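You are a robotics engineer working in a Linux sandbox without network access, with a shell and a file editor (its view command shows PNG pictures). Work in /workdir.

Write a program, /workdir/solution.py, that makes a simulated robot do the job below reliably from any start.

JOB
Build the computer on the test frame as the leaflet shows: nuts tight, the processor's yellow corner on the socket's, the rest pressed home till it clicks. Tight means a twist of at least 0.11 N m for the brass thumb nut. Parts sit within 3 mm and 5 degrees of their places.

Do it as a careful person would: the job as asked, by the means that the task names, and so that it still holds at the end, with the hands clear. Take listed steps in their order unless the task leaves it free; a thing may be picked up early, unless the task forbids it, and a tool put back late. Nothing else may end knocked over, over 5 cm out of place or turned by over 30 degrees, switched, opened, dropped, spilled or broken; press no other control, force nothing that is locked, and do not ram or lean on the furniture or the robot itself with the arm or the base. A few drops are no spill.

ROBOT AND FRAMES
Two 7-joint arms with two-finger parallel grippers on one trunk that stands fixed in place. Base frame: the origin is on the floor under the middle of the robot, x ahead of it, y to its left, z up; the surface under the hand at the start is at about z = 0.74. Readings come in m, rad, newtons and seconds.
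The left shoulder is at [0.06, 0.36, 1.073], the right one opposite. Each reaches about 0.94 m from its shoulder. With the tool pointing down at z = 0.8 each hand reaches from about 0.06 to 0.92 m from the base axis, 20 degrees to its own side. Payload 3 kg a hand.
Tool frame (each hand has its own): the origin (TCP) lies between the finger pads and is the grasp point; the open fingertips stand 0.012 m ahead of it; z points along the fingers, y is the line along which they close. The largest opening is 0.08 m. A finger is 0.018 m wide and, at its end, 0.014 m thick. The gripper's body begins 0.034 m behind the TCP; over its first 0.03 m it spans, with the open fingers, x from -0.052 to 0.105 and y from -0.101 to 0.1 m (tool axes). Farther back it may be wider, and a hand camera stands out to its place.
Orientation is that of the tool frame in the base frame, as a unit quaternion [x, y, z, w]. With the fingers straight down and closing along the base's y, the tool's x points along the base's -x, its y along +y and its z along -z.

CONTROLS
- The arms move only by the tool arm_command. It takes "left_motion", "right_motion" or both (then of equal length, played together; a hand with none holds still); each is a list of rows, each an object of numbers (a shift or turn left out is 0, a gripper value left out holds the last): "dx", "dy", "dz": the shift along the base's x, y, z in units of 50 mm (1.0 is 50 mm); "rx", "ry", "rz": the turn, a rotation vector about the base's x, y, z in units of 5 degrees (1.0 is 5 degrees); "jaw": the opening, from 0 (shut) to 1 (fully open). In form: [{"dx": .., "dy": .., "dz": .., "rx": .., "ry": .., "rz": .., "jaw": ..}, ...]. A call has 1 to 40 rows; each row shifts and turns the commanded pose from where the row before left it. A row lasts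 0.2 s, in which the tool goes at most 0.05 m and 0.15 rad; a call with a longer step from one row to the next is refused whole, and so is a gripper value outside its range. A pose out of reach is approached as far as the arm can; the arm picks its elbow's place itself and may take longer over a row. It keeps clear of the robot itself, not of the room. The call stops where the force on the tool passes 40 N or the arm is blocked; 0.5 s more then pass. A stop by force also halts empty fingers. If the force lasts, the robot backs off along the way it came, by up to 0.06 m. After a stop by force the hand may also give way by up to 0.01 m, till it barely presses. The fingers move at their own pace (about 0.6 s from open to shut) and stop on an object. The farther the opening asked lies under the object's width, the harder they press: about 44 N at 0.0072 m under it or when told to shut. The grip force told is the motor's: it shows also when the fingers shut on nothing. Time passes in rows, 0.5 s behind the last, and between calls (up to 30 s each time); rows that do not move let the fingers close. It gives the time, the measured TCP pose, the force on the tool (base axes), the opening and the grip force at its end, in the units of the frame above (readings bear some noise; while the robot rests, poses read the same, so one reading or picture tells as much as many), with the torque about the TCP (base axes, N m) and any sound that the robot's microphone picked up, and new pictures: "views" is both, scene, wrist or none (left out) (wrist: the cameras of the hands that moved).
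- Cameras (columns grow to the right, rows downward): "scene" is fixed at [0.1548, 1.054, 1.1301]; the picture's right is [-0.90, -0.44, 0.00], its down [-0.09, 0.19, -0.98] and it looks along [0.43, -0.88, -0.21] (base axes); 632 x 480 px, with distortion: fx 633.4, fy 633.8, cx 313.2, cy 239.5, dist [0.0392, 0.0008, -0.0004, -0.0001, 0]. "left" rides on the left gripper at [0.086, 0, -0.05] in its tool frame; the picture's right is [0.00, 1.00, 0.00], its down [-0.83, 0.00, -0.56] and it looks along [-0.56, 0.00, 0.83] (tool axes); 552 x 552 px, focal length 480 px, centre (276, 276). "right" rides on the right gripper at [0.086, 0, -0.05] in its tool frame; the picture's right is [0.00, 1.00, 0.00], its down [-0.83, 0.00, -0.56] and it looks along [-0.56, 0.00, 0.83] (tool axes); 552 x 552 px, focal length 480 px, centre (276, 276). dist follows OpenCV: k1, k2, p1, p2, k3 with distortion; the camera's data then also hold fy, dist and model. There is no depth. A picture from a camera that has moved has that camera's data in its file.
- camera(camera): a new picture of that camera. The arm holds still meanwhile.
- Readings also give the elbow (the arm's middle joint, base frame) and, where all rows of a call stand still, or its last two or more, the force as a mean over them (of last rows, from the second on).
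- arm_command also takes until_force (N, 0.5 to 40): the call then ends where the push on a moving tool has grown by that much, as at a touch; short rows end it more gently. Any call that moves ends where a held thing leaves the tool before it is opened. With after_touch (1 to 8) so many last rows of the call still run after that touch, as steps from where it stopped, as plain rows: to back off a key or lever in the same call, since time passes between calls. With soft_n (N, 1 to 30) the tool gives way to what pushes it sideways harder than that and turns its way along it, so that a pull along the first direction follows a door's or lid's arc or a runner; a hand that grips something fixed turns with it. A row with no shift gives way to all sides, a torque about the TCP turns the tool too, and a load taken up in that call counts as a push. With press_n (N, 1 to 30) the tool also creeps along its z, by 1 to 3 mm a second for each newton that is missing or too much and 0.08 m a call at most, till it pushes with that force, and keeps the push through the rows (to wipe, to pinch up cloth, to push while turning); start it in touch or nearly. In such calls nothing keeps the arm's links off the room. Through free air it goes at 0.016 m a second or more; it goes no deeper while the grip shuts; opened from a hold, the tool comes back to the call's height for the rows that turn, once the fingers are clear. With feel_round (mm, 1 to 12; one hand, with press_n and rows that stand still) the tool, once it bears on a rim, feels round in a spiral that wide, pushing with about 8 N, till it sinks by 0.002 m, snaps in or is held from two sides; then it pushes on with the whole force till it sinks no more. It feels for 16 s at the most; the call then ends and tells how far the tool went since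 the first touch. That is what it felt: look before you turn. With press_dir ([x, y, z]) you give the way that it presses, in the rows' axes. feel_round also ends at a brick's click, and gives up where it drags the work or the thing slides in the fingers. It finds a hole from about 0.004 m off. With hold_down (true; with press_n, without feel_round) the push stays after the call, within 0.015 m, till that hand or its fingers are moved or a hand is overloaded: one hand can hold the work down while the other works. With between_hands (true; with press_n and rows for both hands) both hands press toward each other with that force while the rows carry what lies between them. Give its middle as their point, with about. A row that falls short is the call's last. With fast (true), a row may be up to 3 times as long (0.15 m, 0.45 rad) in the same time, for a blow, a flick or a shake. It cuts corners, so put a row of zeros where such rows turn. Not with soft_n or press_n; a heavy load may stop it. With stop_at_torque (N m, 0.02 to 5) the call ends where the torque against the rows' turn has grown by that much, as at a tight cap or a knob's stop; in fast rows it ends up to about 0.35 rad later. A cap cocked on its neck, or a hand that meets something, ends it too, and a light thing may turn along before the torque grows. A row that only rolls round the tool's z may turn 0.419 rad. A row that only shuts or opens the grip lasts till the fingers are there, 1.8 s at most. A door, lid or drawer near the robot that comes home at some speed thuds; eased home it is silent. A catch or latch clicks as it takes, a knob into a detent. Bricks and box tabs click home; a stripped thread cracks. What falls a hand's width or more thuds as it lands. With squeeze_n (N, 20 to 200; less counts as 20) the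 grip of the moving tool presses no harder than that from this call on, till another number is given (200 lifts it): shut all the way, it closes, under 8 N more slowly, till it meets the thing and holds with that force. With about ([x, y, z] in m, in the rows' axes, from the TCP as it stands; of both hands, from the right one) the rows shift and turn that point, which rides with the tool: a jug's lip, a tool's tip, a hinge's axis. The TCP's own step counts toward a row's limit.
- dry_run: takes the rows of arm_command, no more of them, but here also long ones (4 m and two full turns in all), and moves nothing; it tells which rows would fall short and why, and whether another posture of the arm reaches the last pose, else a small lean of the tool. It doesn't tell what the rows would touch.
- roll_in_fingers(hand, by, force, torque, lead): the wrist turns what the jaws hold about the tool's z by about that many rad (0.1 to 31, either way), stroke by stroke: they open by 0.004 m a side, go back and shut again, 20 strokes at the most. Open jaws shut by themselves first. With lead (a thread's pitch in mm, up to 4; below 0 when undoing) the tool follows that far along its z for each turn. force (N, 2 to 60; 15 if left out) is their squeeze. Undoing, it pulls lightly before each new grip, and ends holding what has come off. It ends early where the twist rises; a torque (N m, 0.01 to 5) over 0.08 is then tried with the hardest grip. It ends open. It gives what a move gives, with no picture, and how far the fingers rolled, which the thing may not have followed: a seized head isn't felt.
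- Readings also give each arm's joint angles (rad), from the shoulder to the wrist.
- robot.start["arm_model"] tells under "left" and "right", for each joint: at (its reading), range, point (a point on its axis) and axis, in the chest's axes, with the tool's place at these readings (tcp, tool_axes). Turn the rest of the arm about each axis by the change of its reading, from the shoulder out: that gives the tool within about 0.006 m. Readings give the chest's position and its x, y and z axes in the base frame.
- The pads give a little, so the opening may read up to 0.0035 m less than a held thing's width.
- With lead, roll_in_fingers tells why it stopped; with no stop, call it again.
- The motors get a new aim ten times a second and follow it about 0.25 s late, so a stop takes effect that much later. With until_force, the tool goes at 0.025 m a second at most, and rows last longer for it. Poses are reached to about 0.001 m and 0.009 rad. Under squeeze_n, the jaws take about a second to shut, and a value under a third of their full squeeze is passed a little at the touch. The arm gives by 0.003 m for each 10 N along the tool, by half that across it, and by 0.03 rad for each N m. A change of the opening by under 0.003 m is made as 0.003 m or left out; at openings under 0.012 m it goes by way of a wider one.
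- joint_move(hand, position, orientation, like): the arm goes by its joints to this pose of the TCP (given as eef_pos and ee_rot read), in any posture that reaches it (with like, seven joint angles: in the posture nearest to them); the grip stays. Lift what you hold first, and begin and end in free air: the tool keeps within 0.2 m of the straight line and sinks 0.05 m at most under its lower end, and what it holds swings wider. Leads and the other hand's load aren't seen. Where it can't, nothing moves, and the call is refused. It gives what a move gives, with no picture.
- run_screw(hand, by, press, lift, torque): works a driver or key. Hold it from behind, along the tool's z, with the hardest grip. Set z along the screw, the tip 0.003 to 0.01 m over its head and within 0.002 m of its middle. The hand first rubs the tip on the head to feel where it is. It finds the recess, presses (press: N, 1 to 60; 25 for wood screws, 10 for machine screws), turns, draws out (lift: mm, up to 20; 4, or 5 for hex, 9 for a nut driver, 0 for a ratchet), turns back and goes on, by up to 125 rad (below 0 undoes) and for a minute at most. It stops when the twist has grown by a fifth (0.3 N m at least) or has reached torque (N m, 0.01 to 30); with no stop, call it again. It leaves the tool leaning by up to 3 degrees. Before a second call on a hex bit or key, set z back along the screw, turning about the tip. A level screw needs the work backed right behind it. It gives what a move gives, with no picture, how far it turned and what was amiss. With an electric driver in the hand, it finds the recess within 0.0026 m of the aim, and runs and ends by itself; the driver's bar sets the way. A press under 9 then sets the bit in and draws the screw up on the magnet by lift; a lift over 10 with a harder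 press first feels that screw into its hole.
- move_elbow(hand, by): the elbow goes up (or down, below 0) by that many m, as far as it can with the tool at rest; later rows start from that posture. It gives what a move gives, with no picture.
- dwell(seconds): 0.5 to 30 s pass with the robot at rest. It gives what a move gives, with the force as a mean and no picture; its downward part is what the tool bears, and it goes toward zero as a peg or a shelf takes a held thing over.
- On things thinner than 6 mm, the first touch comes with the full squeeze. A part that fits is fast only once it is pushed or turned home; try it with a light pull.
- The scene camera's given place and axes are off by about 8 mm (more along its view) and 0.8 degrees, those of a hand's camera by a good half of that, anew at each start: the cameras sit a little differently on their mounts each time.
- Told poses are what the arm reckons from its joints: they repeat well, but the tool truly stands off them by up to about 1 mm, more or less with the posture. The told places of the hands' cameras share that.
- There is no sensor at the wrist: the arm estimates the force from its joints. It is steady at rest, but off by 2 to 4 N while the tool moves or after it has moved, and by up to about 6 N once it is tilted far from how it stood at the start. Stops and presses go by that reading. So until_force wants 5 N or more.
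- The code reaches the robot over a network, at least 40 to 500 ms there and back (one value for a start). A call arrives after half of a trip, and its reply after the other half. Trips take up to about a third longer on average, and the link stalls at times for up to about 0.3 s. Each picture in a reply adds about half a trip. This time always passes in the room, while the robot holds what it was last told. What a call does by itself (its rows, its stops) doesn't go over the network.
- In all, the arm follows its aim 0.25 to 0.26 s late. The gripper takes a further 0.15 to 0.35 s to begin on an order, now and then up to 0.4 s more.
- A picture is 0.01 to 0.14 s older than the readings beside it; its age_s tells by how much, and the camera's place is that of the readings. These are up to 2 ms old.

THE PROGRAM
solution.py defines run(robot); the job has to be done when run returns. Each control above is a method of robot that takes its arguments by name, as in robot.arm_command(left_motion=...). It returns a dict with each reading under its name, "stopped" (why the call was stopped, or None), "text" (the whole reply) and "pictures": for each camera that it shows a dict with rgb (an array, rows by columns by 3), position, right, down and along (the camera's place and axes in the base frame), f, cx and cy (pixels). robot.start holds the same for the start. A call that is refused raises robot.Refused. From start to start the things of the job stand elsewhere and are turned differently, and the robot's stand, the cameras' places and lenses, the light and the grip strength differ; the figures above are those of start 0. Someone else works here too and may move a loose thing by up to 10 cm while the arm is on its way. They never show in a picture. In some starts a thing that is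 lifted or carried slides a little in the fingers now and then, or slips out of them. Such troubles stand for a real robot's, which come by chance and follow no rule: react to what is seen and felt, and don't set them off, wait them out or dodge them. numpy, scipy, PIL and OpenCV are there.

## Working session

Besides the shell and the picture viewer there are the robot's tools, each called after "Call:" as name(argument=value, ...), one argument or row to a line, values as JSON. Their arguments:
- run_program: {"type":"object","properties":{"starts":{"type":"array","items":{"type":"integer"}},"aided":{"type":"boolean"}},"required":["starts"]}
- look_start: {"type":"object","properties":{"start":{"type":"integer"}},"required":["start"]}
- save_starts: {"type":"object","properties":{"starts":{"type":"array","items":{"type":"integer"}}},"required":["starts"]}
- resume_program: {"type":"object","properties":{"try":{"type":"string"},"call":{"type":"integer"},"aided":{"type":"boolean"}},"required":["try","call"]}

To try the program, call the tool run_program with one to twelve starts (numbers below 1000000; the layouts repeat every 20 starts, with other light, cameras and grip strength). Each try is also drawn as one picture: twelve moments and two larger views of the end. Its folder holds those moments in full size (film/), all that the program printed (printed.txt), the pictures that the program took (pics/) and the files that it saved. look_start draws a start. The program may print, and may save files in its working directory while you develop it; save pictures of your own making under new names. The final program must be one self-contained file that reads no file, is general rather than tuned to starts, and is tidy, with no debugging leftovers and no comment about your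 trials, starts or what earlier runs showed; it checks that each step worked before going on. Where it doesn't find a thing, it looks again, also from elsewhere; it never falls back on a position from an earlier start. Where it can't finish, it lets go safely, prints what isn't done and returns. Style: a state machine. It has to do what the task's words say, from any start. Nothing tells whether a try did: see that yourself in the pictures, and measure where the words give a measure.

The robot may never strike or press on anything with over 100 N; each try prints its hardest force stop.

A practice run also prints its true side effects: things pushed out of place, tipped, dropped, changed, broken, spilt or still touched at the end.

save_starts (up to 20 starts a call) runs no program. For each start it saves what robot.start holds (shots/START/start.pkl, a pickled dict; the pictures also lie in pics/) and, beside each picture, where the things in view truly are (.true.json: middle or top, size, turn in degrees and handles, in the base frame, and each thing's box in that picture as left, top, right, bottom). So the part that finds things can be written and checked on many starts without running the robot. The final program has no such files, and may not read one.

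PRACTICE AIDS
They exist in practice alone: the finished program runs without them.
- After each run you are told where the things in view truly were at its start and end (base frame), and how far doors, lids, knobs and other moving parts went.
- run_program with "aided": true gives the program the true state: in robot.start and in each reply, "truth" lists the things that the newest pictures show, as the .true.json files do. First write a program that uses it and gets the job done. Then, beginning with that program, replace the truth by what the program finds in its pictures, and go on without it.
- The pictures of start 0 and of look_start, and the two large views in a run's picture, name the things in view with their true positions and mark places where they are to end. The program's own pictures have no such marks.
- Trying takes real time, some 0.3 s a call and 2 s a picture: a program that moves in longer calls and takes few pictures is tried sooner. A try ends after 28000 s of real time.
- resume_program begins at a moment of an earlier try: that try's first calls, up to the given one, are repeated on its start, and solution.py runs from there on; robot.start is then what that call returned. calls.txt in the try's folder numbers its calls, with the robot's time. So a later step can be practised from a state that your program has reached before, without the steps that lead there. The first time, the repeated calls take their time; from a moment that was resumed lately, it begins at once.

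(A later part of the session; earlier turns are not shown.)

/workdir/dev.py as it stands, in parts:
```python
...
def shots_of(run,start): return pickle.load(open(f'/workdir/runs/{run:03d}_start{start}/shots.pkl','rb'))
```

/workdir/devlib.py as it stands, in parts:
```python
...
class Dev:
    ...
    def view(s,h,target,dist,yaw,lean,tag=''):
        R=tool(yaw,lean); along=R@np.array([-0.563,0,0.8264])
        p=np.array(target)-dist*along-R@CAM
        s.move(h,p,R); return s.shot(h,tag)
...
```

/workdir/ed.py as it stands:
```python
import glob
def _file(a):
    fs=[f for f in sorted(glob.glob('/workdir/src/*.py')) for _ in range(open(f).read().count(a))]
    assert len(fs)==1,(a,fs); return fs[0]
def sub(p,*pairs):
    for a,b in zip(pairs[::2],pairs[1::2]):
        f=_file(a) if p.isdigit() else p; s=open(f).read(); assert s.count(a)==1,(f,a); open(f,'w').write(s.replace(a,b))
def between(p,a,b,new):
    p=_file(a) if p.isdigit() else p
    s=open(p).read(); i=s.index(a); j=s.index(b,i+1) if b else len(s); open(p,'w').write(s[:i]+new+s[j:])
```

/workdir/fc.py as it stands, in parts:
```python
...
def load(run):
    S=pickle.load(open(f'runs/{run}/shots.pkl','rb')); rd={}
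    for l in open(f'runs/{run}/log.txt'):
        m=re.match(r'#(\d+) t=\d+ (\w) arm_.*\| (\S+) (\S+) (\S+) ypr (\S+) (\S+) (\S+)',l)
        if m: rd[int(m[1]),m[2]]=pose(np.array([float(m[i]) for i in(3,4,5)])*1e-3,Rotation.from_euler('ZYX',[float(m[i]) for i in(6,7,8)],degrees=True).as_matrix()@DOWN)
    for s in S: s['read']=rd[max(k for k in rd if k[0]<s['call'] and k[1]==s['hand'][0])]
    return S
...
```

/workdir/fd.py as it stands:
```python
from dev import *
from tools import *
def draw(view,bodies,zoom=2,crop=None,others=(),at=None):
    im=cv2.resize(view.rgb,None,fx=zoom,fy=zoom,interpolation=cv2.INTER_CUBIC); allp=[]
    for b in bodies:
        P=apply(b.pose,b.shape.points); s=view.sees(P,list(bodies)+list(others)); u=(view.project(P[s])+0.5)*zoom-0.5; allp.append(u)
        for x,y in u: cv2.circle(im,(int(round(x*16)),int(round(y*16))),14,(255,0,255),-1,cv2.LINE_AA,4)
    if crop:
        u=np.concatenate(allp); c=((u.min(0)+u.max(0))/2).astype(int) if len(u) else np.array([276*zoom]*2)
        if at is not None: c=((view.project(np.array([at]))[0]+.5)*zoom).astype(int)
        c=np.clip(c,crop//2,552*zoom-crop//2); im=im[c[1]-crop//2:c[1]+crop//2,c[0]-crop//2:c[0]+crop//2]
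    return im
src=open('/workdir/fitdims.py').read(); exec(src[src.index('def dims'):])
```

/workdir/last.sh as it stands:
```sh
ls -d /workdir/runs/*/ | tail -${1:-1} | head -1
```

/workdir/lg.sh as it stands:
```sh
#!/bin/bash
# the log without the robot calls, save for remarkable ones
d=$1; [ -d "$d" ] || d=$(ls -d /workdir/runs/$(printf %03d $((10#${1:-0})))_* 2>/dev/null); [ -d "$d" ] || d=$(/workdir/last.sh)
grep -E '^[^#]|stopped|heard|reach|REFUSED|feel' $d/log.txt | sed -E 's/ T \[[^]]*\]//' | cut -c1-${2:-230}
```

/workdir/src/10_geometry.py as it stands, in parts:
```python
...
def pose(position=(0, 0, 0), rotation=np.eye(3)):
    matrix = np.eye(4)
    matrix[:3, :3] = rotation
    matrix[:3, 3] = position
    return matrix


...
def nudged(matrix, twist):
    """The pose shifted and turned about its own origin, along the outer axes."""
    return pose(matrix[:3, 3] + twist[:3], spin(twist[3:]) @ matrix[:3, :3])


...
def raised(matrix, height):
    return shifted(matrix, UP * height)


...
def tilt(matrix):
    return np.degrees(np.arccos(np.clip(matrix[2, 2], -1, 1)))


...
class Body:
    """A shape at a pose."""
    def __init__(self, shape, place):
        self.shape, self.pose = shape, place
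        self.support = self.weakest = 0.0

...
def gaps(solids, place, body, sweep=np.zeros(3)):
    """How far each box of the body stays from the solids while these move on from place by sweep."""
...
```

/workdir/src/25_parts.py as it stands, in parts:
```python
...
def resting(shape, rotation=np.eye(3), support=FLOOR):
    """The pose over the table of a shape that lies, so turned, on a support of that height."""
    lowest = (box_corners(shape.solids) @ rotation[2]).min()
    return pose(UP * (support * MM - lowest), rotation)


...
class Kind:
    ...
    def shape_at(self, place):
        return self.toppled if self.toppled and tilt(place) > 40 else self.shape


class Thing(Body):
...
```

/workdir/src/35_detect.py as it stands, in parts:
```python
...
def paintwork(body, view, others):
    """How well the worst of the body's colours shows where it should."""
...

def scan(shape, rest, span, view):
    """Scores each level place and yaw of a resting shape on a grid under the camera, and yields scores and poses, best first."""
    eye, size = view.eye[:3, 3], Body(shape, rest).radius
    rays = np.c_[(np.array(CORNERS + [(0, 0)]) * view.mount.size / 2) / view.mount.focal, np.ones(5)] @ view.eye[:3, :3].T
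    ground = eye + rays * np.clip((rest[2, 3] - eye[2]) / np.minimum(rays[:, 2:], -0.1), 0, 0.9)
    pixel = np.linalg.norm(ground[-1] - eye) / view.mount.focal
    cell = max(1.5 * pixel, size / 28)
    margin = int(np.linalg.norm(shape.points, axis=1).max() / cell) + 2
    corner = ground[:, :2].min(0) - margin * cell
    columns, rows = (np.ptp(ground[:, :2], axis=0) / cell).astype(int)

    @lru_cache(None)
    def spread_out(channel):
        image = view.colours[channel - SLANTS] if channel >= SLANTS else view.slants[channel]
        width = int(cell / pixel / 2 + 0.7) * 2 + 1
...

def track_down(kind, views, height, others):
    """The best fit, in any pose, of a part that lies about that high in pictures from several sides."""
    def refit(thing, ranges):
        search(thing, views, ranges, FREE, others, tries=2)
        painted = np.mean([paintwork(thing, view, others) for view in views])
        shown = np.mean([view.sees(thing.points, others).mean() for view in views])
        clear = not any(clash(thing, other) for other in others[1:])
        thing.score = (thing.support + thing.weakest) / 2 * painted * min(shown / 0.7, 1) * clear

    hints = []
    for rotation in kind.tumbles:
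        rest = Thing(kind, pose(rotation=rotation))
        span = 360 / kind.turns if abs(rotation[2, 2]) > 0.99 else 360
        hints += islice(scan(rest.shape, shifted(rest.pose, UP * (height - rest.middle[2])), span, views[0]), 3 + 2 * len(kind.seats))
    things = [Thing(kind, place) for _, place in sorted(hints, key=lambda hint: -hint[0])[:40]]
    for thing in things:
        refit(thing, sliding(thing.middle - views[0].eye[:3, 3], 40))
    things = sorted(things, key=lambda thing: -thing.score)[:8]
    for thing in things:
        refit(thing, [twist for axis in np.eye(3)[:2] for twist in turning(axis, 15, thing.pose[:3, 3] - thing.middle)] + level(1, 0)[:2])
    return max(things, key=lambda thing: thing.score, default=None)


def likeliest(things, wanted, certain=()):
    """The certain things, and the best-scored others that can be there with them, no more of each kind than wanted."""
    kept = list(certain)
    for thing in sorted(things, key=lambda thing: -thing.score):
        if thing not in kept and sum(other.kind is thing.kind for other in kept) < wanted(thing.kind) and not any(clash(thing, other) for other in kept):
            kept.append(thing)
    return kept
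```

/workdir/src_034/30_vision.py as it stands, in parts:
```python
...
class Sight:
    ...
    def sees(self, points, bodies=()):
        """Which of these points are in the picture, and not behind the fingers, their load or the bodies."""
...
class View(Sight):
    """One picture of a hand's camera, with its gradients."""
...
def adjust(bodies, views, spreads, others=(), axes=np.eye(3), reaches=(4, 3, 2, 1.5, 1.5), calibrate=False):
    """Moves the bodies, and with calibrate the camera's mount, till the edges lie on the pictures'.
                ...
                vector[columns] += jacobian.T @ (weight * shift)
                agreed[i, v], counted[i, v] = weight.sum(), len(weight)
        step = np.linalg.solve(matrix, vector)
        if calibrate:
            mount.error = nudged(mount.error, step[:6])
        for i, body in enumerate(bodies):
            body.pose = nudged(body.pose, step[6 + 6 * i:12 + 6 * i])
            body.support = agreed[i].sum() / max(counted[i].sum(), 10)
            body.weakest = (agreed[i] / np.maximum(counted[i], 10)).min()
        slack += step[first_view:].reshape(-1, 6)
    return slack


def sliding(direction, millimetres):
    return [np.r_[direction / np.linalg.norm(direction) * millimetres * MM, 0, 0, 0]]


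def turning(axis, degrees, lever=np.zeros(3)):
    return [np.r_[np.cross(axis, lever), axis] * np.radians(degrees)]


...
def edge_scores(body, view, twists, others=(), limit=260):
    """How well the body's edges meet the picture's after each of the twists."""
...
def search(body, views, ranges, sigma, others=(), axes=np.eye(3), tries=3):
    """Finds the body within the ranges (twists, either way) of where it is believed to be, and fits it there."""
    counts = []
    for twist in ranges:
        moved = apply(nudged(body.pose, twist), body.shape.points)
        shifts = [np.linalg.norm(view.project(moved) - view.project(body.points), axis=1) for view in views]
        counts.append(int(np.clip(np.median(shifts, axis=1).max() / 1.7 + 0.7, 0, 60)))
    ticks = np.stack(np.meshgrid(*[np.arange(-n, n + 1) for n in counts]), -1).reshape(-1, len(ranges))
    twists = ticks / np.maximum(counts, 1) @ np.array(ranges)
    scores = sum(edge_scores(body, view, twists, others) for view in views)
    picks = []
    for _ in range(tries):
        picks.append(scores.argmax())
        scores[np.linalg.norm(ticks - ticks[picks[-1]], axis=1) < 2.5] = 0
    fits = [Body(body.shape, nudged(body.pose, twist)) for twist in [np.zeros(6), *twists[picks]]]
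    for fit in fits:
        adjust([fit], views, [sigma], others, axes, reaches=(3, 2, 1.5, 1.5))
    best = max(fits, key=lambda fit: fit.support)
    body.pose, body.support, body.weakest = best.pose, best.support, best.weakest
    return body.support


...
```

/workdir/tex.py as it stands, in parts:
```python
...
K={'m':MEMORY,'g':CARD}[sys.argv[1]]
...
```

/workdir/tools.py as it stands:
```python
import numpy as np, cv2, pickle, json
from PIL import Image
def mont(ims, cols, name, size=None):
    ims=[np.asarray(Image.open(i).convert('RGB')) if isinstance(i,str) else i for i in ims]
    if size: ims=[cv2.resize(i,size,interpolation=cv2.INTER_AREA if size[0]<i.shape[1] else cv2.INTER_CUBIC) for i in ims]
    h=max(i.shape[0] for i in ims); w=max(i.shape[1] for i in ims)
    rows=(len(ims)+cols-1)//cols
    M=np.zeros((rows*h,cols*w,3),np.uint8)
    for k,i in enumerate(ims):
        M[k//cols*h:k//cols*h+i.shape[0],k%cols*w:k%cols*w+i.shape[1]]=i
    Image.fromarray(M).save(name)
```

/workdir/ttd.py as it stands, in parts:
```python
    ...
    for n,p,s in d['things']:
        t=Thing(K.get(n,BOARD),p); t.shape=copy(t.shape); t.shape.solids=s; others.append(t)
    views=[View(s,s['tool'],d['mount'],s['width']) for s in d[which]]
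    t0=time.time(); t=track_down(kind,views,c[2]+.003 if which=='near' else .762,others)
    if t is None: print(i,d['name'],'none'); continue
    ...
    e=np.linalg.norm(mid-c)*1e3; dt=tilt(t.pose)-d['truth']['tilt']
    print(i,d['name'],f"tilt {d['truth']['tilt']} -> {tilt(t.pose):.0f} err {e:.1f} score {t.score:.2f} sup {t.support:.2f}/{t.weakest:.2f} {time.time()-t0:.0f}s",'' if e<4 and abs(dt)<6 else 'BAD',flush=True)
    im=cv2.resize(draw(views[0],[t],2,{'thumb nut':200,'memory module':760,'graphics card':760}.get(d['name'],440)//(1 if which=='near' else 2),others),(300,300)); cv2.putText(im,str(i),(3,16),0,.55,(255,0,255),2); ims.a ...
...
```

View /workdir/v.png

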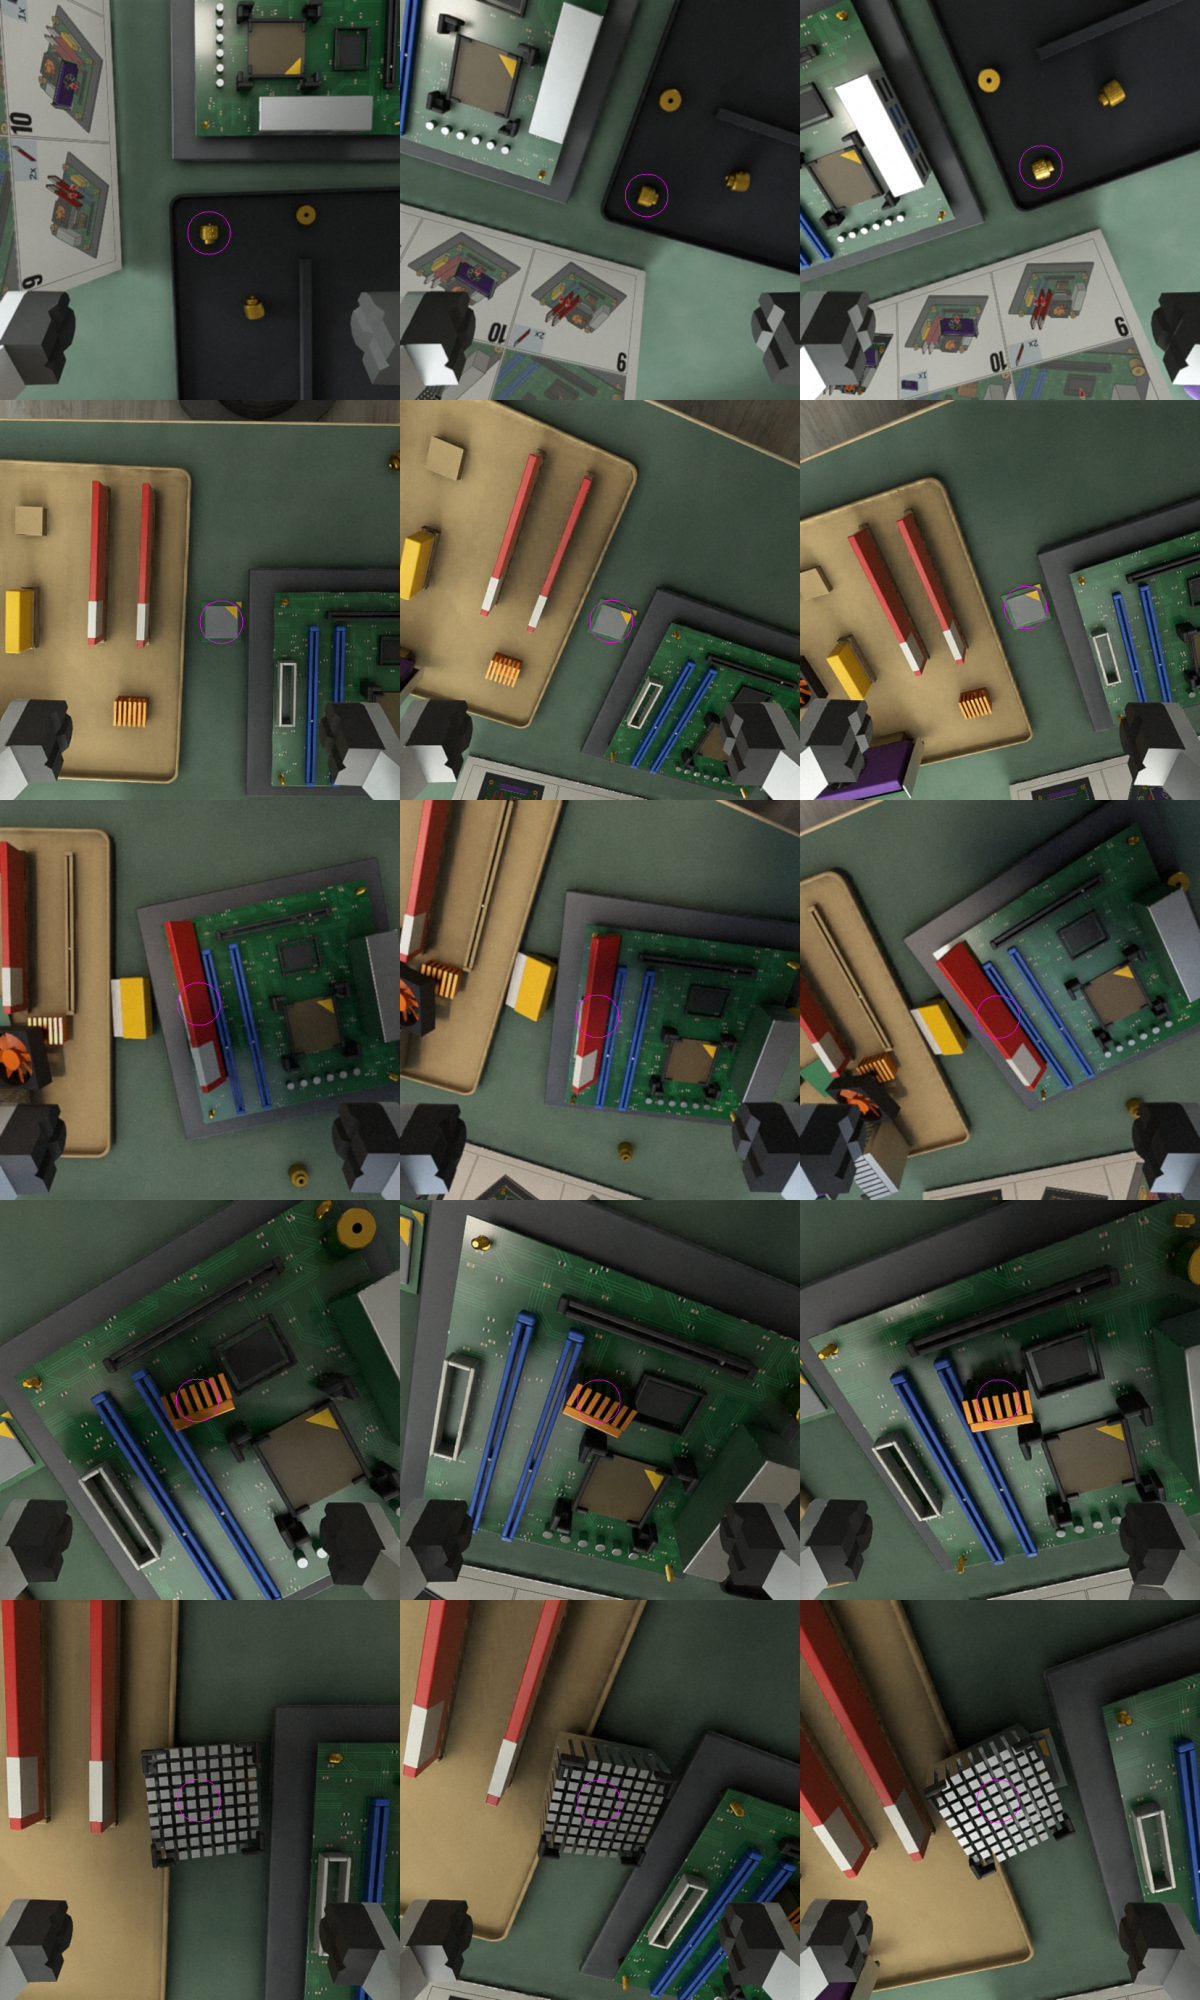

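```bash
cd /workdir && ./lg.sh runs/035_start20 220 | awk '/== find:thumb/{f=1} f' | grep -v "settled\|measure_base\|plan" | head -40; cat > t.py <<'E'
from dev import *
S=shots_of(35,20); last=None
for i,s in enumerate(S[:70]):
    n=sorted((t['centre'],t['tilt']) for t in s['truth'] if 'nut' in t['name'])
    if n!=last and n: print(i,s['call'],s['tag'],n); last=n
E
python3 t.py | cut -c1-250 | head -40
```

```text
== find:thumb nut try 0 real 121 call 78
== pick:thumb nut try 0 real 125 call 81
    examine thumb nut 1v 0.46 @ 754.47 162.33 745.95 / -118.53 -0.00 0.00 d -0.59 0.18 1.95 / -0.00 -0.00 -6.00 0.1s
    examine thumb nut 2v 0.23/0.02 @ 754.22 162.37 746.42 / -118.53 -0.01 0.01 d -0.26 0.04 0.47 / -0.01 -0.00 -0.00 0.0s
    examine thumb nut 2v 0.23/0.02 @ 754.40 162.34 746.07 / -118.53 -0.01 0.02 d 0.18 -0.02 -0.35 / -0.01 -0.01 0.01 0.0s
!! TROUBLE pick the thumb nut is not where it was
== recover:thumb nut try 1 real 136 call 89
== find:thumb nut try 1 real 136 call 89
    follow thumb nut 1v 0.06 @ 745.41 163.13 745.79 / -118.53 -0.01 0.02 d -8.99 0.79 -0.28 / 0.00 0.00 -0.00 0.0s
    detect thumb nut [('749.29 327.08 744.00 / -78.76 0.00 0.00', 0.45), ('749.35 326.94 744.00 / -106.88 0.00 0.00', 0.39), ('752.43 217.09 744.00 / -115.50 0.00 0.00', 0.39), ('751.14 272.00 744.00 / -112.50 0.00 0.00'
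== pick:thumb nut try 1 real 141 call 92
    examine thumb nut 1v 0.44 @ 753.31 217.23 743.96 / -118.51 -0.00 -0.00 d 0.04 -0.09 -0.04 / -0.00 0.00 -3.00 0.1s
    examine thumb nut 2v 0.39/0.31 @ 753.53 217.42 743.39 / -118.50 -0.01 -0.01 d 0.22 0.18 -0.57 / -0.01 0.00 0.01 0.0s
    examine thumb nut 2v 0.38/0.28 @ 753.46 217.38 743.50 / -118.49 -0.02 -0.01 d -0.07 -0.04 0.11 / -0.00 0.00 0.01 0.0s
    grip 0.26 0.07 -0.30 / 0.01 0.09 0.00 308
== insert:thumb nut try 1 real 167 call 106
DROPPED thumb nut from [0.7025 0.1672 0.75  ] {'name': 'brass thumb nut', 'centre': [0.683, 0.145, 0.752], 'size': [0.016, 0.016, 0.016], 'yaw': -104.0, 'tilt': 0, 'foot_top_z': [0.744, 0.76]}
== choose:thumb nut try 1 real 186 call 123
== find:thumb nut try 0 real 186 call 123
    follow thumb nut 1v 0.05 @ 756.55 169.16 746.33 / -118.53 -0.01 0.02 d 2.15 6.81 0.26 / 0.00 0.00 -0.00 0.0s
    follow base 1v 0.00 @ 683.00 145.00 752.00 / 0.00 0.00 0.00 d 0.00 0.00 0.00 / 0.00 0.00 0.00 0.0s
    detect thumb nut [('751.63 272.25 744.00 / -112.50 0.00 0.00', 0.45), ('749.17 327.45 744.00 / -112.50 0.00 0.00', 0.43), ('749.82 327.16 744.00 / -98.25 0.00 0.00', 0.41), ('683.35 144.62 744.00 / -112.50 0.00 0.00'
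== pick:thumb nut try 0 real 190 call 126
    examine thumb nut 1v 0.60 @ 751.51 271.82 745.32 / -115.53 0.01 0.02 d -0.07 -0.41 1.32 / 0.00 -0.02 -6.02 0.1s
    examine thumb nut 2v 0.57/0.52 @ 751.16 271.99 744.75 / -115.57 0.03 0.06 d -0.35 0.17 -0.57 / 0.00 -0.05 -0.03 0.0s
    examine thumb nut 2v 0.57/0.53 @ 751.14 272.01 744.73 / -115.56 0.06 0.10 d -0.01 0.01 -0.02 / 0.00 -0.04 0.01 0.0s
    grip 0.49 0.03 -0.03 / 0.01 0.02 -0.00 377
== insert:thumb nut try 0 real 211 call 144
DROPPED thumb nut from [0.7701 0.1244 0.75  ] {'name': 'brass thumb nut', 'centre': [0.763, 0.162, 0.751], 'size': [0.016, 0.016, 0.016], 'yaw': 2.0, 'tilt': 90, 'foot_top_z': [0.741, 0.762]}
== choose:thumb nut try 0 real 235 call 163
== find:thumb nut try 0 real 235 call 163
    follow base 1v 0.00 @ 763.00 162.00 751.00 / 0.00 0.00 0.00 d 0.00 0.00 0.00 / 0.00 0.00 0.00 0.0s
    detect thumb nut [('761.53 162.07 744.00 / -109.51 0.00 0.00', 0.32), ('683.12 145.05 744.00 / -112.50 0.00 0.00', 0.31), ('761.44 162.35 744.00 / -73.12 0.00 0.00', 0.3)] 0.3s
    detect thumb nut [('749.25 327.43 744.00 / -90.00 0.00 0.00', 0.35), ('725.14 227.16 744.00 / -109.50 0.00 0.00', 0.32), ('725.23 226.41 744.00 / -81.75 0.00 0.00', 0.32), ('725.12 227.27 744.00 / -109.87 0.00 0.00',
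== pick:thumb nut try 0 real 241 call 168
    examine thumb nut 1v 0.55 @ 749.22 327.62 744.45 / -82.49 -0.02 -0.00 d -0.35 0.54 0.45 / -0.02 0.00 -2.99 0.1s
    examine thumb nut 2v 0.44/0.32 @ 749.17 327.59 744.57 / -82.42 -0.04 -0.00 d -0.05 -0.03 0.12 / -0.02 -0.01 0.07 0.0s
    examine thumb nut 2v 0.44/0.33 @ 749.17 327.56 744.60 / -82.34 -0.06 0.00 d -0.00 -0.02 0.03 / -0.02 -0.01 0.08 0.0s
    grip 0.01 0.03 -0.30 / 0.02 0.01 0.00 301
== set_aside:thumb nut try 0 real 251 call 177
0 3 survey:mainboard [([0.749, 0.327, 0.752], 0), ([0.751, 0.272, 0.752], 0), ([0.753, 0.217, 0.752], 0), ([0.755, 0.162, 0.752], 0)]
29 89 pick:thumb nut [([0.724, 0.227, 0.751], 90), ([0.749, 0.327, 0.752], 0), ([0.751, 0.272, 0.752], 0), ([0.753, 0.217, 0.752], 0)]
36 112 far:thumb nut [([0.683, 0.145, 0.752], 0), ([0.724, 0.227, 0.751], 90), ([0.749, 0.327, 0.752], 0), ([0.751, 0.272, 0.752], 0)]
47 143 pick:thumb nut [([0.683, 0.145, 0.752], 0), ([0.724, 0.227, 0.751], 90), ([0.749, 0.327, 0.752], 0), ([0.751, 0.271, 0.752], 0)]
48 151 far:thumb nut [([0.683, 0.145, 0.752], 0), ([0.724, 0.227, 0.751], 90), ([0.749, 0.327, 0.752], 0), ([0.763, 0.162, 0.751], 90)]
59 185 find:thumb nut [([0.535, 0.19, 0.752], 0), ([0.683, 0.145, 0.752], 0), ([0.724, 0.227, 0.751], 90), ([0.763, 0.162, 0.751], 90)]
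```

```bash
cd /workdir && cat > e.py <<'E'
from ed import *
sub('35','def scan(shape, rest, span, view):','def scan(shape, rest, span, view, reach=1.0):',
'''    pixel = np.linalg.norm(ground[-1] - eye) / view.mount.focal
''','''    ground = np.clip(ground, ground[-1] - reach, ground[-1] + reach)
    pixel = np.linalg.norm(ground[-1] - eye) / view.mount.focal
''',
'''            body.weakest = (agreed''','''            body.evidence = agreed[i].sum()
            body.weakest = (agreed''',
'self.support = self.weakest = 0.0','self.support = self.weakest = self.evidence = 0.0',
'body.pose, body.support, body.weakest = best.pose, best.support, best.weakest','body.pose, body.support, body.weakest, body.evidence = best.pose, best.support, best.weakest, best.evidence')
between('35','def track_down(','def likeliest(','''def track_down(kind, views, heights, reach, others):
    """The best fits, in any pose, of a part whose foot is at one of these heights, in pictures from several sides."""
    def rate(thing):
        painted = np.mean([paintwork(thing, view, others) for view in views])
        shown = np.mean([view.sees(thing.points, others).mean() for view in views])
        clear = all(gaps(thing.shape.solids, thing.pose, other).min() > -6 * MM for other in others)
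        thing.score = thing.support * painted * min(shown / 0.7, 1) * clear

    def best(things, count):
        return sorted(things, key=lambda thing: -thing.score)[:count]

    things = []
    for rotation, height in product(kind.tumbles, heights):
        shape = kind.shape_at(pose(rotation=rotation))
        span = 360 / kind.turns if abs(rotation[2, 2]) > 0.99 else 360
        for _, place in islice(scan(shape, raised(resting(shape, rotation, 0), height), span, views[0], reach), 4 + 2 * len(kind.seats)):
            thing = Thing(kind, place)
            twists = np.linspace(-1, 1, 41)[:, None] * sliding(thing.middle - views[0].eye[:3, 3], 30)
            scores = sum(edge_scores(thing, view, twists, limit=100) for view in views) / len(views)
            thing.pose, thing.support = nudged(place, twists[scores.argmax()]), scores.max()
            rate(thing)
            things.append(thing)
    for count, degrees in ((40, 0), (12, 15), (5, 6)):
        things = best(things, count)
        for thing in things:
            swings = [twist for axis in np.eye(3)[:2] for twist in turning(axis, degrees, thing.pose[:3, 3] - thing.middle)]
            search(thing, views, swings + sliding(thing.middle - views[0].eye[:3, 3], 8), FREE, others, tries=2)
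            adjust([thing], views, [FREE], others, reaches=(5, 4, 3, 2, 1.5, 1.5))
            rate(thing)
    return best(things, 5)


''')
E
python3 e.py
python3 - <<'E'
s=open('/workdir/ttd.py').read()
s=s.replace("t=track_down(kind,views,c[2]+.003 if which=='near' else .762,others)","ts=track_down(kind,views,[d['truth']['foot_top_z'][0]+.003] if which=='near' else [.743,.767],.03+Body(kind.shape,np.eye(4)).radius*1.5 if which=='near' else .15,others); t=ts[0] if ts else None")
s=s.replace("else 'BAD',flush","else 'BAD '+' '.join(f'[{tilt(x.pose):.0f} {np.linalg.norm(x.middle-c)*1e3:.0f} {x.score:.2f} {x.support:.2f} {x.evidence:.0f}]' for x in ts),flush")
s=s.replace("t.shape.solids=s; others.append(t)","t.shape.solids=s; others+=[t]*(n!='junk' or d['name']=='thumb nut')")
open('/workdir/ttd.py','w').write(s)
E
export OMP_NUM_THREADS=1; (python3 ttd.py far > far.txt 2>&1 &) ; timeout 570 python3 ttd.py near > near.txt 2>&1; cat near.txt; cat far.txt
```

```text
0 thumb nut tilt 0 -> 1 err 0.5 score 0.41 sup 0.41/0.29 6s 
1 thumb nut tilt 90 -> 120 err 1.7 score 0.34 sup 0.34/0.25 6s BAD [120 2 0.34 0.34 112] [85 1 0.32 0.32 107] [124 1 0.27 0.27 94] [88 1 0.27 0.27 89] [60 5 0.25 0.26 84]
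2 thumb nut tilt 0 -> 1 err 1.2 score 0.46 sup 0.47/0.46 5s 
3 thumb nut tilt 90 -> 91 err 1.0 score 0.40 sup 0.40/0.35 6s 
4 processor tilt 0 -> 1 err 2.3 score 0.61 sup 0.61/0.52 20s 
5 chipset cooler tilt 90 -> 121 err 5.3 score 0.37 sup 0.40/0.20 15s BAD [121 5 0.37 0.40 143] [59 14 0.33 0.42 269] [120 8 0.32 0.37 132] [21 3 0.31 0.31 191] [31 6 0.29 0.29 177]
6 heat sink tilt 10 -> 86 err 20.3 score 0.30 sup 0.30/0.28 14s BAD [86 20 0.30 0.30 275] [1 11 0.23 0.23 103] [179 5 0.23 0.23 203] [61 27 0.22 0.22 179] [91 12 0.22 0.22 169]
7 fan tilt 0 -> 0 err 1.6 score 0.67 sup 0.67/0.65 13s 
8 thumb nut tilt 0 -> 5 err 1.4 score 0.46 sup 0.46/0.42 6s 
9 thumb nut tilt 90 -> 85 err 0.5 score 0.37 sup 0.37/0.32 7s 
10 thumb nut tilt 180 -> 180 err 1.8 score 0.39 sup 0.39/0.30 6s 
11 thumb nut tilt 90 -> 87 err 0.5 score 0.35 sup 0.35/0.30 6s 
12 processor tilt 180 -> 180 err 1.3 score 0.44 sup 0.46/0.43 19s 
13 chipset cooler tilt 0 -> 1 err 0.5 score 0.65 sup 0.65/0.57 14s 
14 heat sink tilt 88 -> 88 err 0.9 score 0.35 sup 0.38/0.34 12s 
15 fan tilt 22 -> 21 err 1.1 score 0.60 sup 0.60/0.52 9s 
16 power module tilt 66 -> 66 err 0.8 score 0.50 sup 0.50/0.41 10s 
17 memory module tilt 39 -> 38 err 2.6 score 0.66 sup 0.66/0.60 21s 
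18 thumb nut tilt 0 -> 1 err 0.8 score 0.45 sup 0.47/0.29 5s 
19 thumb nut tilt 90 -> 61 err 1.6 score 0.35 sup 0.35/0.26 6s BAD [61 2 0.35 0.35 114] [61 4 0.31 0.31 105] [31 6 0.31 0.31 44] [83 3 0.31 0.31 104] [91 2 0.30 0.30 107]
20 thumb nut tilt 180 -> 180 err 0.3 score 0.35 sup 0.35/0.34 6s 
21 thumb nut tilt 90 -> 88 err 0.2 score 0.35 sup 0.35/0.27 6s 
22 processor tilt 163 -> 140 err 86.6 score 0.43 sup 0.43/0.35 18s BAD [140 87 0.43 0.43 156] [140 87 0.43 0.43 156] [140 81 0.43 0.43 156] [167 1 0.36 0.46 119] [167 1 0.35 0.46 119]
23 chipset cooler tilt 103 -> 90 err 4.7 score 0.66 sup 0.66/0.62 15s BAD [90 5 0.66 0.66 540] [90 5 0.45 0.45 370] [91 6 0.44 0.44 345] [90 11 0.42 0.43 188] [90 7 0.37 0.50 412]
24 heat sink tilt 88 -> 88 err 1.8 score 0.43 sup 0.43/0.36 14s 
25 fan tilt 11 -> 11 err 0.9 score 0.69 sup 0.69/0.64 11s 
26 power module tilt 0 -> 1 err 1.3 score 0.44 sup 0.50/0.39 11s 
27 memory module tilt 111 -> 110 err 3.5 score 0.56 sup 0.56/0.46 23s 
28 memory module tilt 74 -> 105 err 37.9 score 0.36 sup 0.42/0.33 25s BAD [105 38 0.36 0.42 297] [72 37 0.35 0.37 348] [86 7 0.33 0.44 407] [73 2 0.33 0.46 512] [93 41 0.31 0.36 344]
29 graphics card tilt 86 -> 92 err 6.6 score 0.30 sup 0.30/0.26 31s BAD [92 5 0.30 0.30 198] [70 9 0.28 0.30 192] [114 5 0.28 0.29 187] [101 8 0.22 0.22 147] [120 44 0.20 0.21 140]
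30 thumb nut tilt 0 -> 0 err 0.3 score 0.57 sup 0.57/0.54 7s 
31 thumb nut tilt 0 -> 0 err 0.7 score 0.63 sup 0.63/0.61 9s 
32 thumb nut tilt 90 -> 95 err 1.1 score 0.37 sup 0.37/0.36 9s 
33 thumb nut tilt 90 -> 90 err 1.6 score 0.36 sup 0.36/0.31 9s 
34 processor tilt 8 -> 7 err 1.1 score 0.61 sup 0.61/0.59 21s 
35 chipset cooler tilt 0 -> 1 err 0.9 score 0.75 sup 0.75/0.69 17s 
36 heat sink tilt 18 -> 17 err 3.0 score 0.34 sup 0.34/0.27 16s 
37 fan tilt 164 -> 164 err 0.6 score 0.47 sup 0.65/0.63 13s 
0 thumb nut tilt 0 -> 89 err 91.9 score 0.41 sup 0.41/0.34 8s BAD [89 92 0.41 0.41 142] [90 92 0.39 0.39 125] [23 3 0.38 0.38 60] [22 3 0.37 0.37 57] [65 92 0.37 0.37 126]
1 thumb nut tilt 90 -> 63 err 77.5 score 0.40 sup 0.40/0.23 8s BAD [63 78 0.40 0.40 145] [63 78 0.39 0.39 143] [92 1 0.38 0.38 123] [93 1 0.37 0.37 125] [87 76 0.36 0.36 123]
2 thumb nut tilt 0 -> 3 err 1.6 score 0.46 sup 0.46/0.43 7s 
3 thumb nut tilt 90 -> 91 err 1.0 score 0.25 sup 0.41/0.36 7s 
4 processor tilt 0 -> 1 err 1.1 score 0.61 sup 0.61/0.53 69s 
5 chipset cooler tilt 90 -> 112 err 4.8 score 0.53 sup 0.60/0.44 26s BAD [112 5 0.53 0.60 354] [74 15 0.49 0.49 247] [74 18 0.47 0.47 237] [124 2 0.45 0.46 198] [67 13 0.44 0.44 295]
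6 heat sink tilt 10 -> 10 err 1.2 score 0.53 sup 0.53/0.51 20s 
7 fan tilt 0 -> 0 err 1.6 score 0.64 sup 0.64/0.57 20s 
8 thumb nut tilt 0 -> 2 err 1.1 score 0.44 sup 0.44/0.41 7s 
9 thumb nut tilt 90 -> 85 err 1.5 score 0.41 sup 0.41/0.38 8s 
10 thumb nut tilt 180 -> 1 err 5.8 score 0.49 sup 0.49/0.43 7s BAD [1 6 0.49 0.49 74] [1 6 0.48 0.48 72] [1 5 0.47 0.47 71] [1 6 0.47 0.47 72] [179 2 0.43 0.43 143]
11 thumb nut tilt 90 -> 86 err 47.3 score 0.46 sup 0.46/0.35 8s BAD [86 47 0.46 0.46 154] [86 47 0.46 0.46 154] [90 1 0.43 0.43 119] [83 6 0.40 0.40 97] [117 4 0.39 0.40 119]
12 processor tilt 180 -> 178 err 1.5 score 0.55 sup 0.57/0.51 61s 
13 chipset cooler tilt 0 -> 1 err 0.4 score 0.79 sup 0.79/0.77 26s 
14 heat sink tilt 88 -> 88 err 0.8 score 0.37 sup 0.47/0.39 20s 
15 fan tilt 22 -> 21 err 1.4 score 0.60 sup 0.60/0.58 22s 
16 power module tilt 66 -> 67 err 1.7 score 0.55 sup 0.55/0.50 43s 
17 memory module tilt 39 -> 38 err 2.7 score 0.59 sup 0.59/0.54 55s 
18 thumb nut tilt 0 -> 2 err 0.8 score 0.45 sup 0.45/0.43 10s 
19 thumb nut tilt 90 -> 83 err 1.0 score 0.38 sup 0.38/0.30 10s BAD [83 1 0.38 0.38 125] [83 2 0.38 0.38 120] [62 4 0.37 0.37 107] [84 1 0.37 0.37 118] [117 1 0.34 0.34 111]
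20 thumb nut tilt 180 -> 17 err 2.1 score 0.50 sup 0.51/0.43 13s BAD [17 2 0.50 0.51 80] [17 2 0.49 0.51 79] [3 5 0.48 0.48 75] [3 5 0.48 0.48 74] [16 2 0.48 0.49 78]
21 thumb nut tilt 90 -> 91 err 1.2 score 0.43 sup 0.43/0.33 11s 
```

```bash
cd /workdir && cat fitdims.py | sed -n '/def dims/,$p' | head -40; cat tex.py | head -30; cat > t.py <<'E'
from fd import *
D=pickle.load(open('drops.pkl','rb')); K={k.name:k for k in PARTS+FURNITURE}
ims=[]; P={}
for i in (21,23,24,27,37,29):
    d=D[i]; kind=K[d['name']]
    views=[View(s,s['tool'],d['mount'],s['width']) for s in d['near']]
    t=track_down(kind,views,[d['truth']['foot_top_z'][0]+.003],.03+Body(kind.shape,np.eye(4)).radius*1.5,[])[0]; P[i]=t.pose
    z={21:6,23:4,24:3,37:3}.get(i,1.5); im=draw(views[0],[t],z,660); ims.append(im)
pickle.dump(P,open('P.pkl','wb'))
mont(ims,3,'v.png')
E
sed -i 's/c=np.clip(c,crop\/\/2,552\*zoom-crop\/\/2)/c=np.clip(c,crop\/\/2,int(552*zoom)-crop\/\/2)/; s/if len(u) else np.array(\[276\*zoom\]\*2)/if len(u) else np.array([int(276*zoom)]*2)/' fd.py; python3 t.py
```

```text
def dims(fn,par,groups,fixed=(),its=4,sig=1.0,reach=(3,2,1.5,1.5),free=FREE):
    """groups: list of (body, views, others); per-view pose freedom is small"""
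    keys=[k for k in par if k not in fixed]; par=dict(par); p0=dict(par)
    for it in range(its):
        solids,lines=fn(**par); sh=Shape(solids,lines)
        def pts(pp):
            L=np.array(fn(**pp)[1],float); out=[]
            for k in range(len(L)):
                n=(sh.line==k).sum(); out+=[L[k,0]+(L[k,1]-L[k,0])*(i+0.5)/n for i in range(n)]
            return np.array(out)
        D=np.stack([(pts({**par,k:par[k]+0.01})-pts(par))/0.01*MM for k in keys],-1)
        K=len(keys); A=np.eye(K)/sig**2; g=-np.array([par[k]-p0[k] for k in keys])/sig**2
        stat=np.zeros((len(lines),3))
        for body,views,others in groups:
            body.shape=sh; sl=adjust([body],views,[free],others,reaches=(reach[min(it,3)],)*2)
            n=K+6+6*len(views); M=np.zeros((n,n)); r=np.zeros(n)
            M[K:K+6,K:K+6]=np.diag(free**-2); M[K+6:,K+6:]=np.diag(np.tile(POSTURE_SPREAD,len(views))**-2); r[K+6:]=-M[K+6:,K+6:]@sl.ravel()
            for v,view in enumerate(views):
                s=view.sees(apply(body.pose,sh.points),[body]+list(others))
                if s.sum()<4: continue
                eye=view.eye@nudged(np.eye(4),sl[v]); R=reach[min(it,3)]
                world,local,pull,shift,w=find_edges(view,eye,body,s,R); w=w/(1+(shift/(0.45*R))**2)**2
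                o=pull@eye[:3,:3].T
                J=np.c_[np.einsum('ni,nik->nk',o@body.pose[:3,:3],D[s]),o,np.cross(world-body.pose[:3,3],o),-pull,-np.cross(local,pull)]
                c=np.r_[0:K+6,K+6+6*v:K+12+6*v]; M[np.ix_(c,c)]+=J.T@(J*w[:,None]); r[c]+=J.T@(w*shift)
                np.add.at(stat,sh.line[s],np.c_[w*0+1,w,w*shift])
            X=np.linalg.solve(M[K:,K:],np.c_[M[K:,:K],r[K:]]); A+=M[:K,:K]-M[:K,K:]@X[:,:K]; g+=r[:K]-M[:K,K:]@X[:,K]
        d=np.linalg.solve(A,g)
        for k,x in zip(keys,d): par[k]+=x
    sd=np.sqrt(np.diag(np.linalg.inv(A)))
    print(' '.join(f'{k}={par[k]:.2f}'+(f'(±{s:.2f})' if s>0.12 else '') for k,s in zip(keys,sd)),'| support',[round(float(b.support),2) for b,_,_ in groups][:8])
    return par,stat
from fd import *
rng=np.random.default_rng(0)
def pinpoint(thing,views,others=()):
    ray = thing.middle - views[0].eye[:3, 3]
    search(thing, views[:1], level(7, 6) + sliding(ray, 4), spread(30, 30, 3, 0.2, 0.2, 30), others)
    search(thing, views, sliding(ray, 12), UNTILTED, others)
    search(thing, views, level(5, 0.5), UNTILTED, others)
    tilted = Body(thing.shape, thing.pose)
    adjust([tilted], views, [FREE], others, reaches=(6, 5, 4, 3, 2, 1.5, 1.5))
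    if tilted.support > thing.support + 0.05: thing.pose, thing.support, thing.weakest = tilted.pose, tilted.support, tilted.weakest
K={'m':MEMORY,'g':CARD}[sys.argv[1]]
for st in (34,35,36):
    S,V,j=run_views(33,st); L=open(f'runs/033_start{st}/log.txt').read().split('\n')
    for n,l in enumerate(L):
        if f'examine {K.name} 2v' in l and f'examine {K.name} 2v' in L[n-1]:
            ids=[int(x.split()[2]) for x in L[:n] if ' shot ' in x][-2:]
            a=l.split('@')[1].split(' d ')[0].replace('/','').split(); a=list(map(float,a)); vs=[V(i) for i in ids]
            jj=load_ck(33,max(int(f[-8:-4]) for f in glob.glob(f'runs/033_start{st}/ck*') if int(f[-8:-4])<S[ids[0]]['call']),st)
            others=[t for t in jj.bench.things if t.kind in FURNITURE or t is jj.base]
            out=[]
            for k in range(2):
                b=Body(K.shape,pose(np.array(a[:3])*MM+rng.normal(0,.0015,3),turn('z',a[3]))); pinpoint(b,vs,others); out.append(f'{fmt(b.pose)} {b.support:.2f}')
            print(st,S[ids[0]]['tag'][:4],a[:3],' | '.join(out))
```

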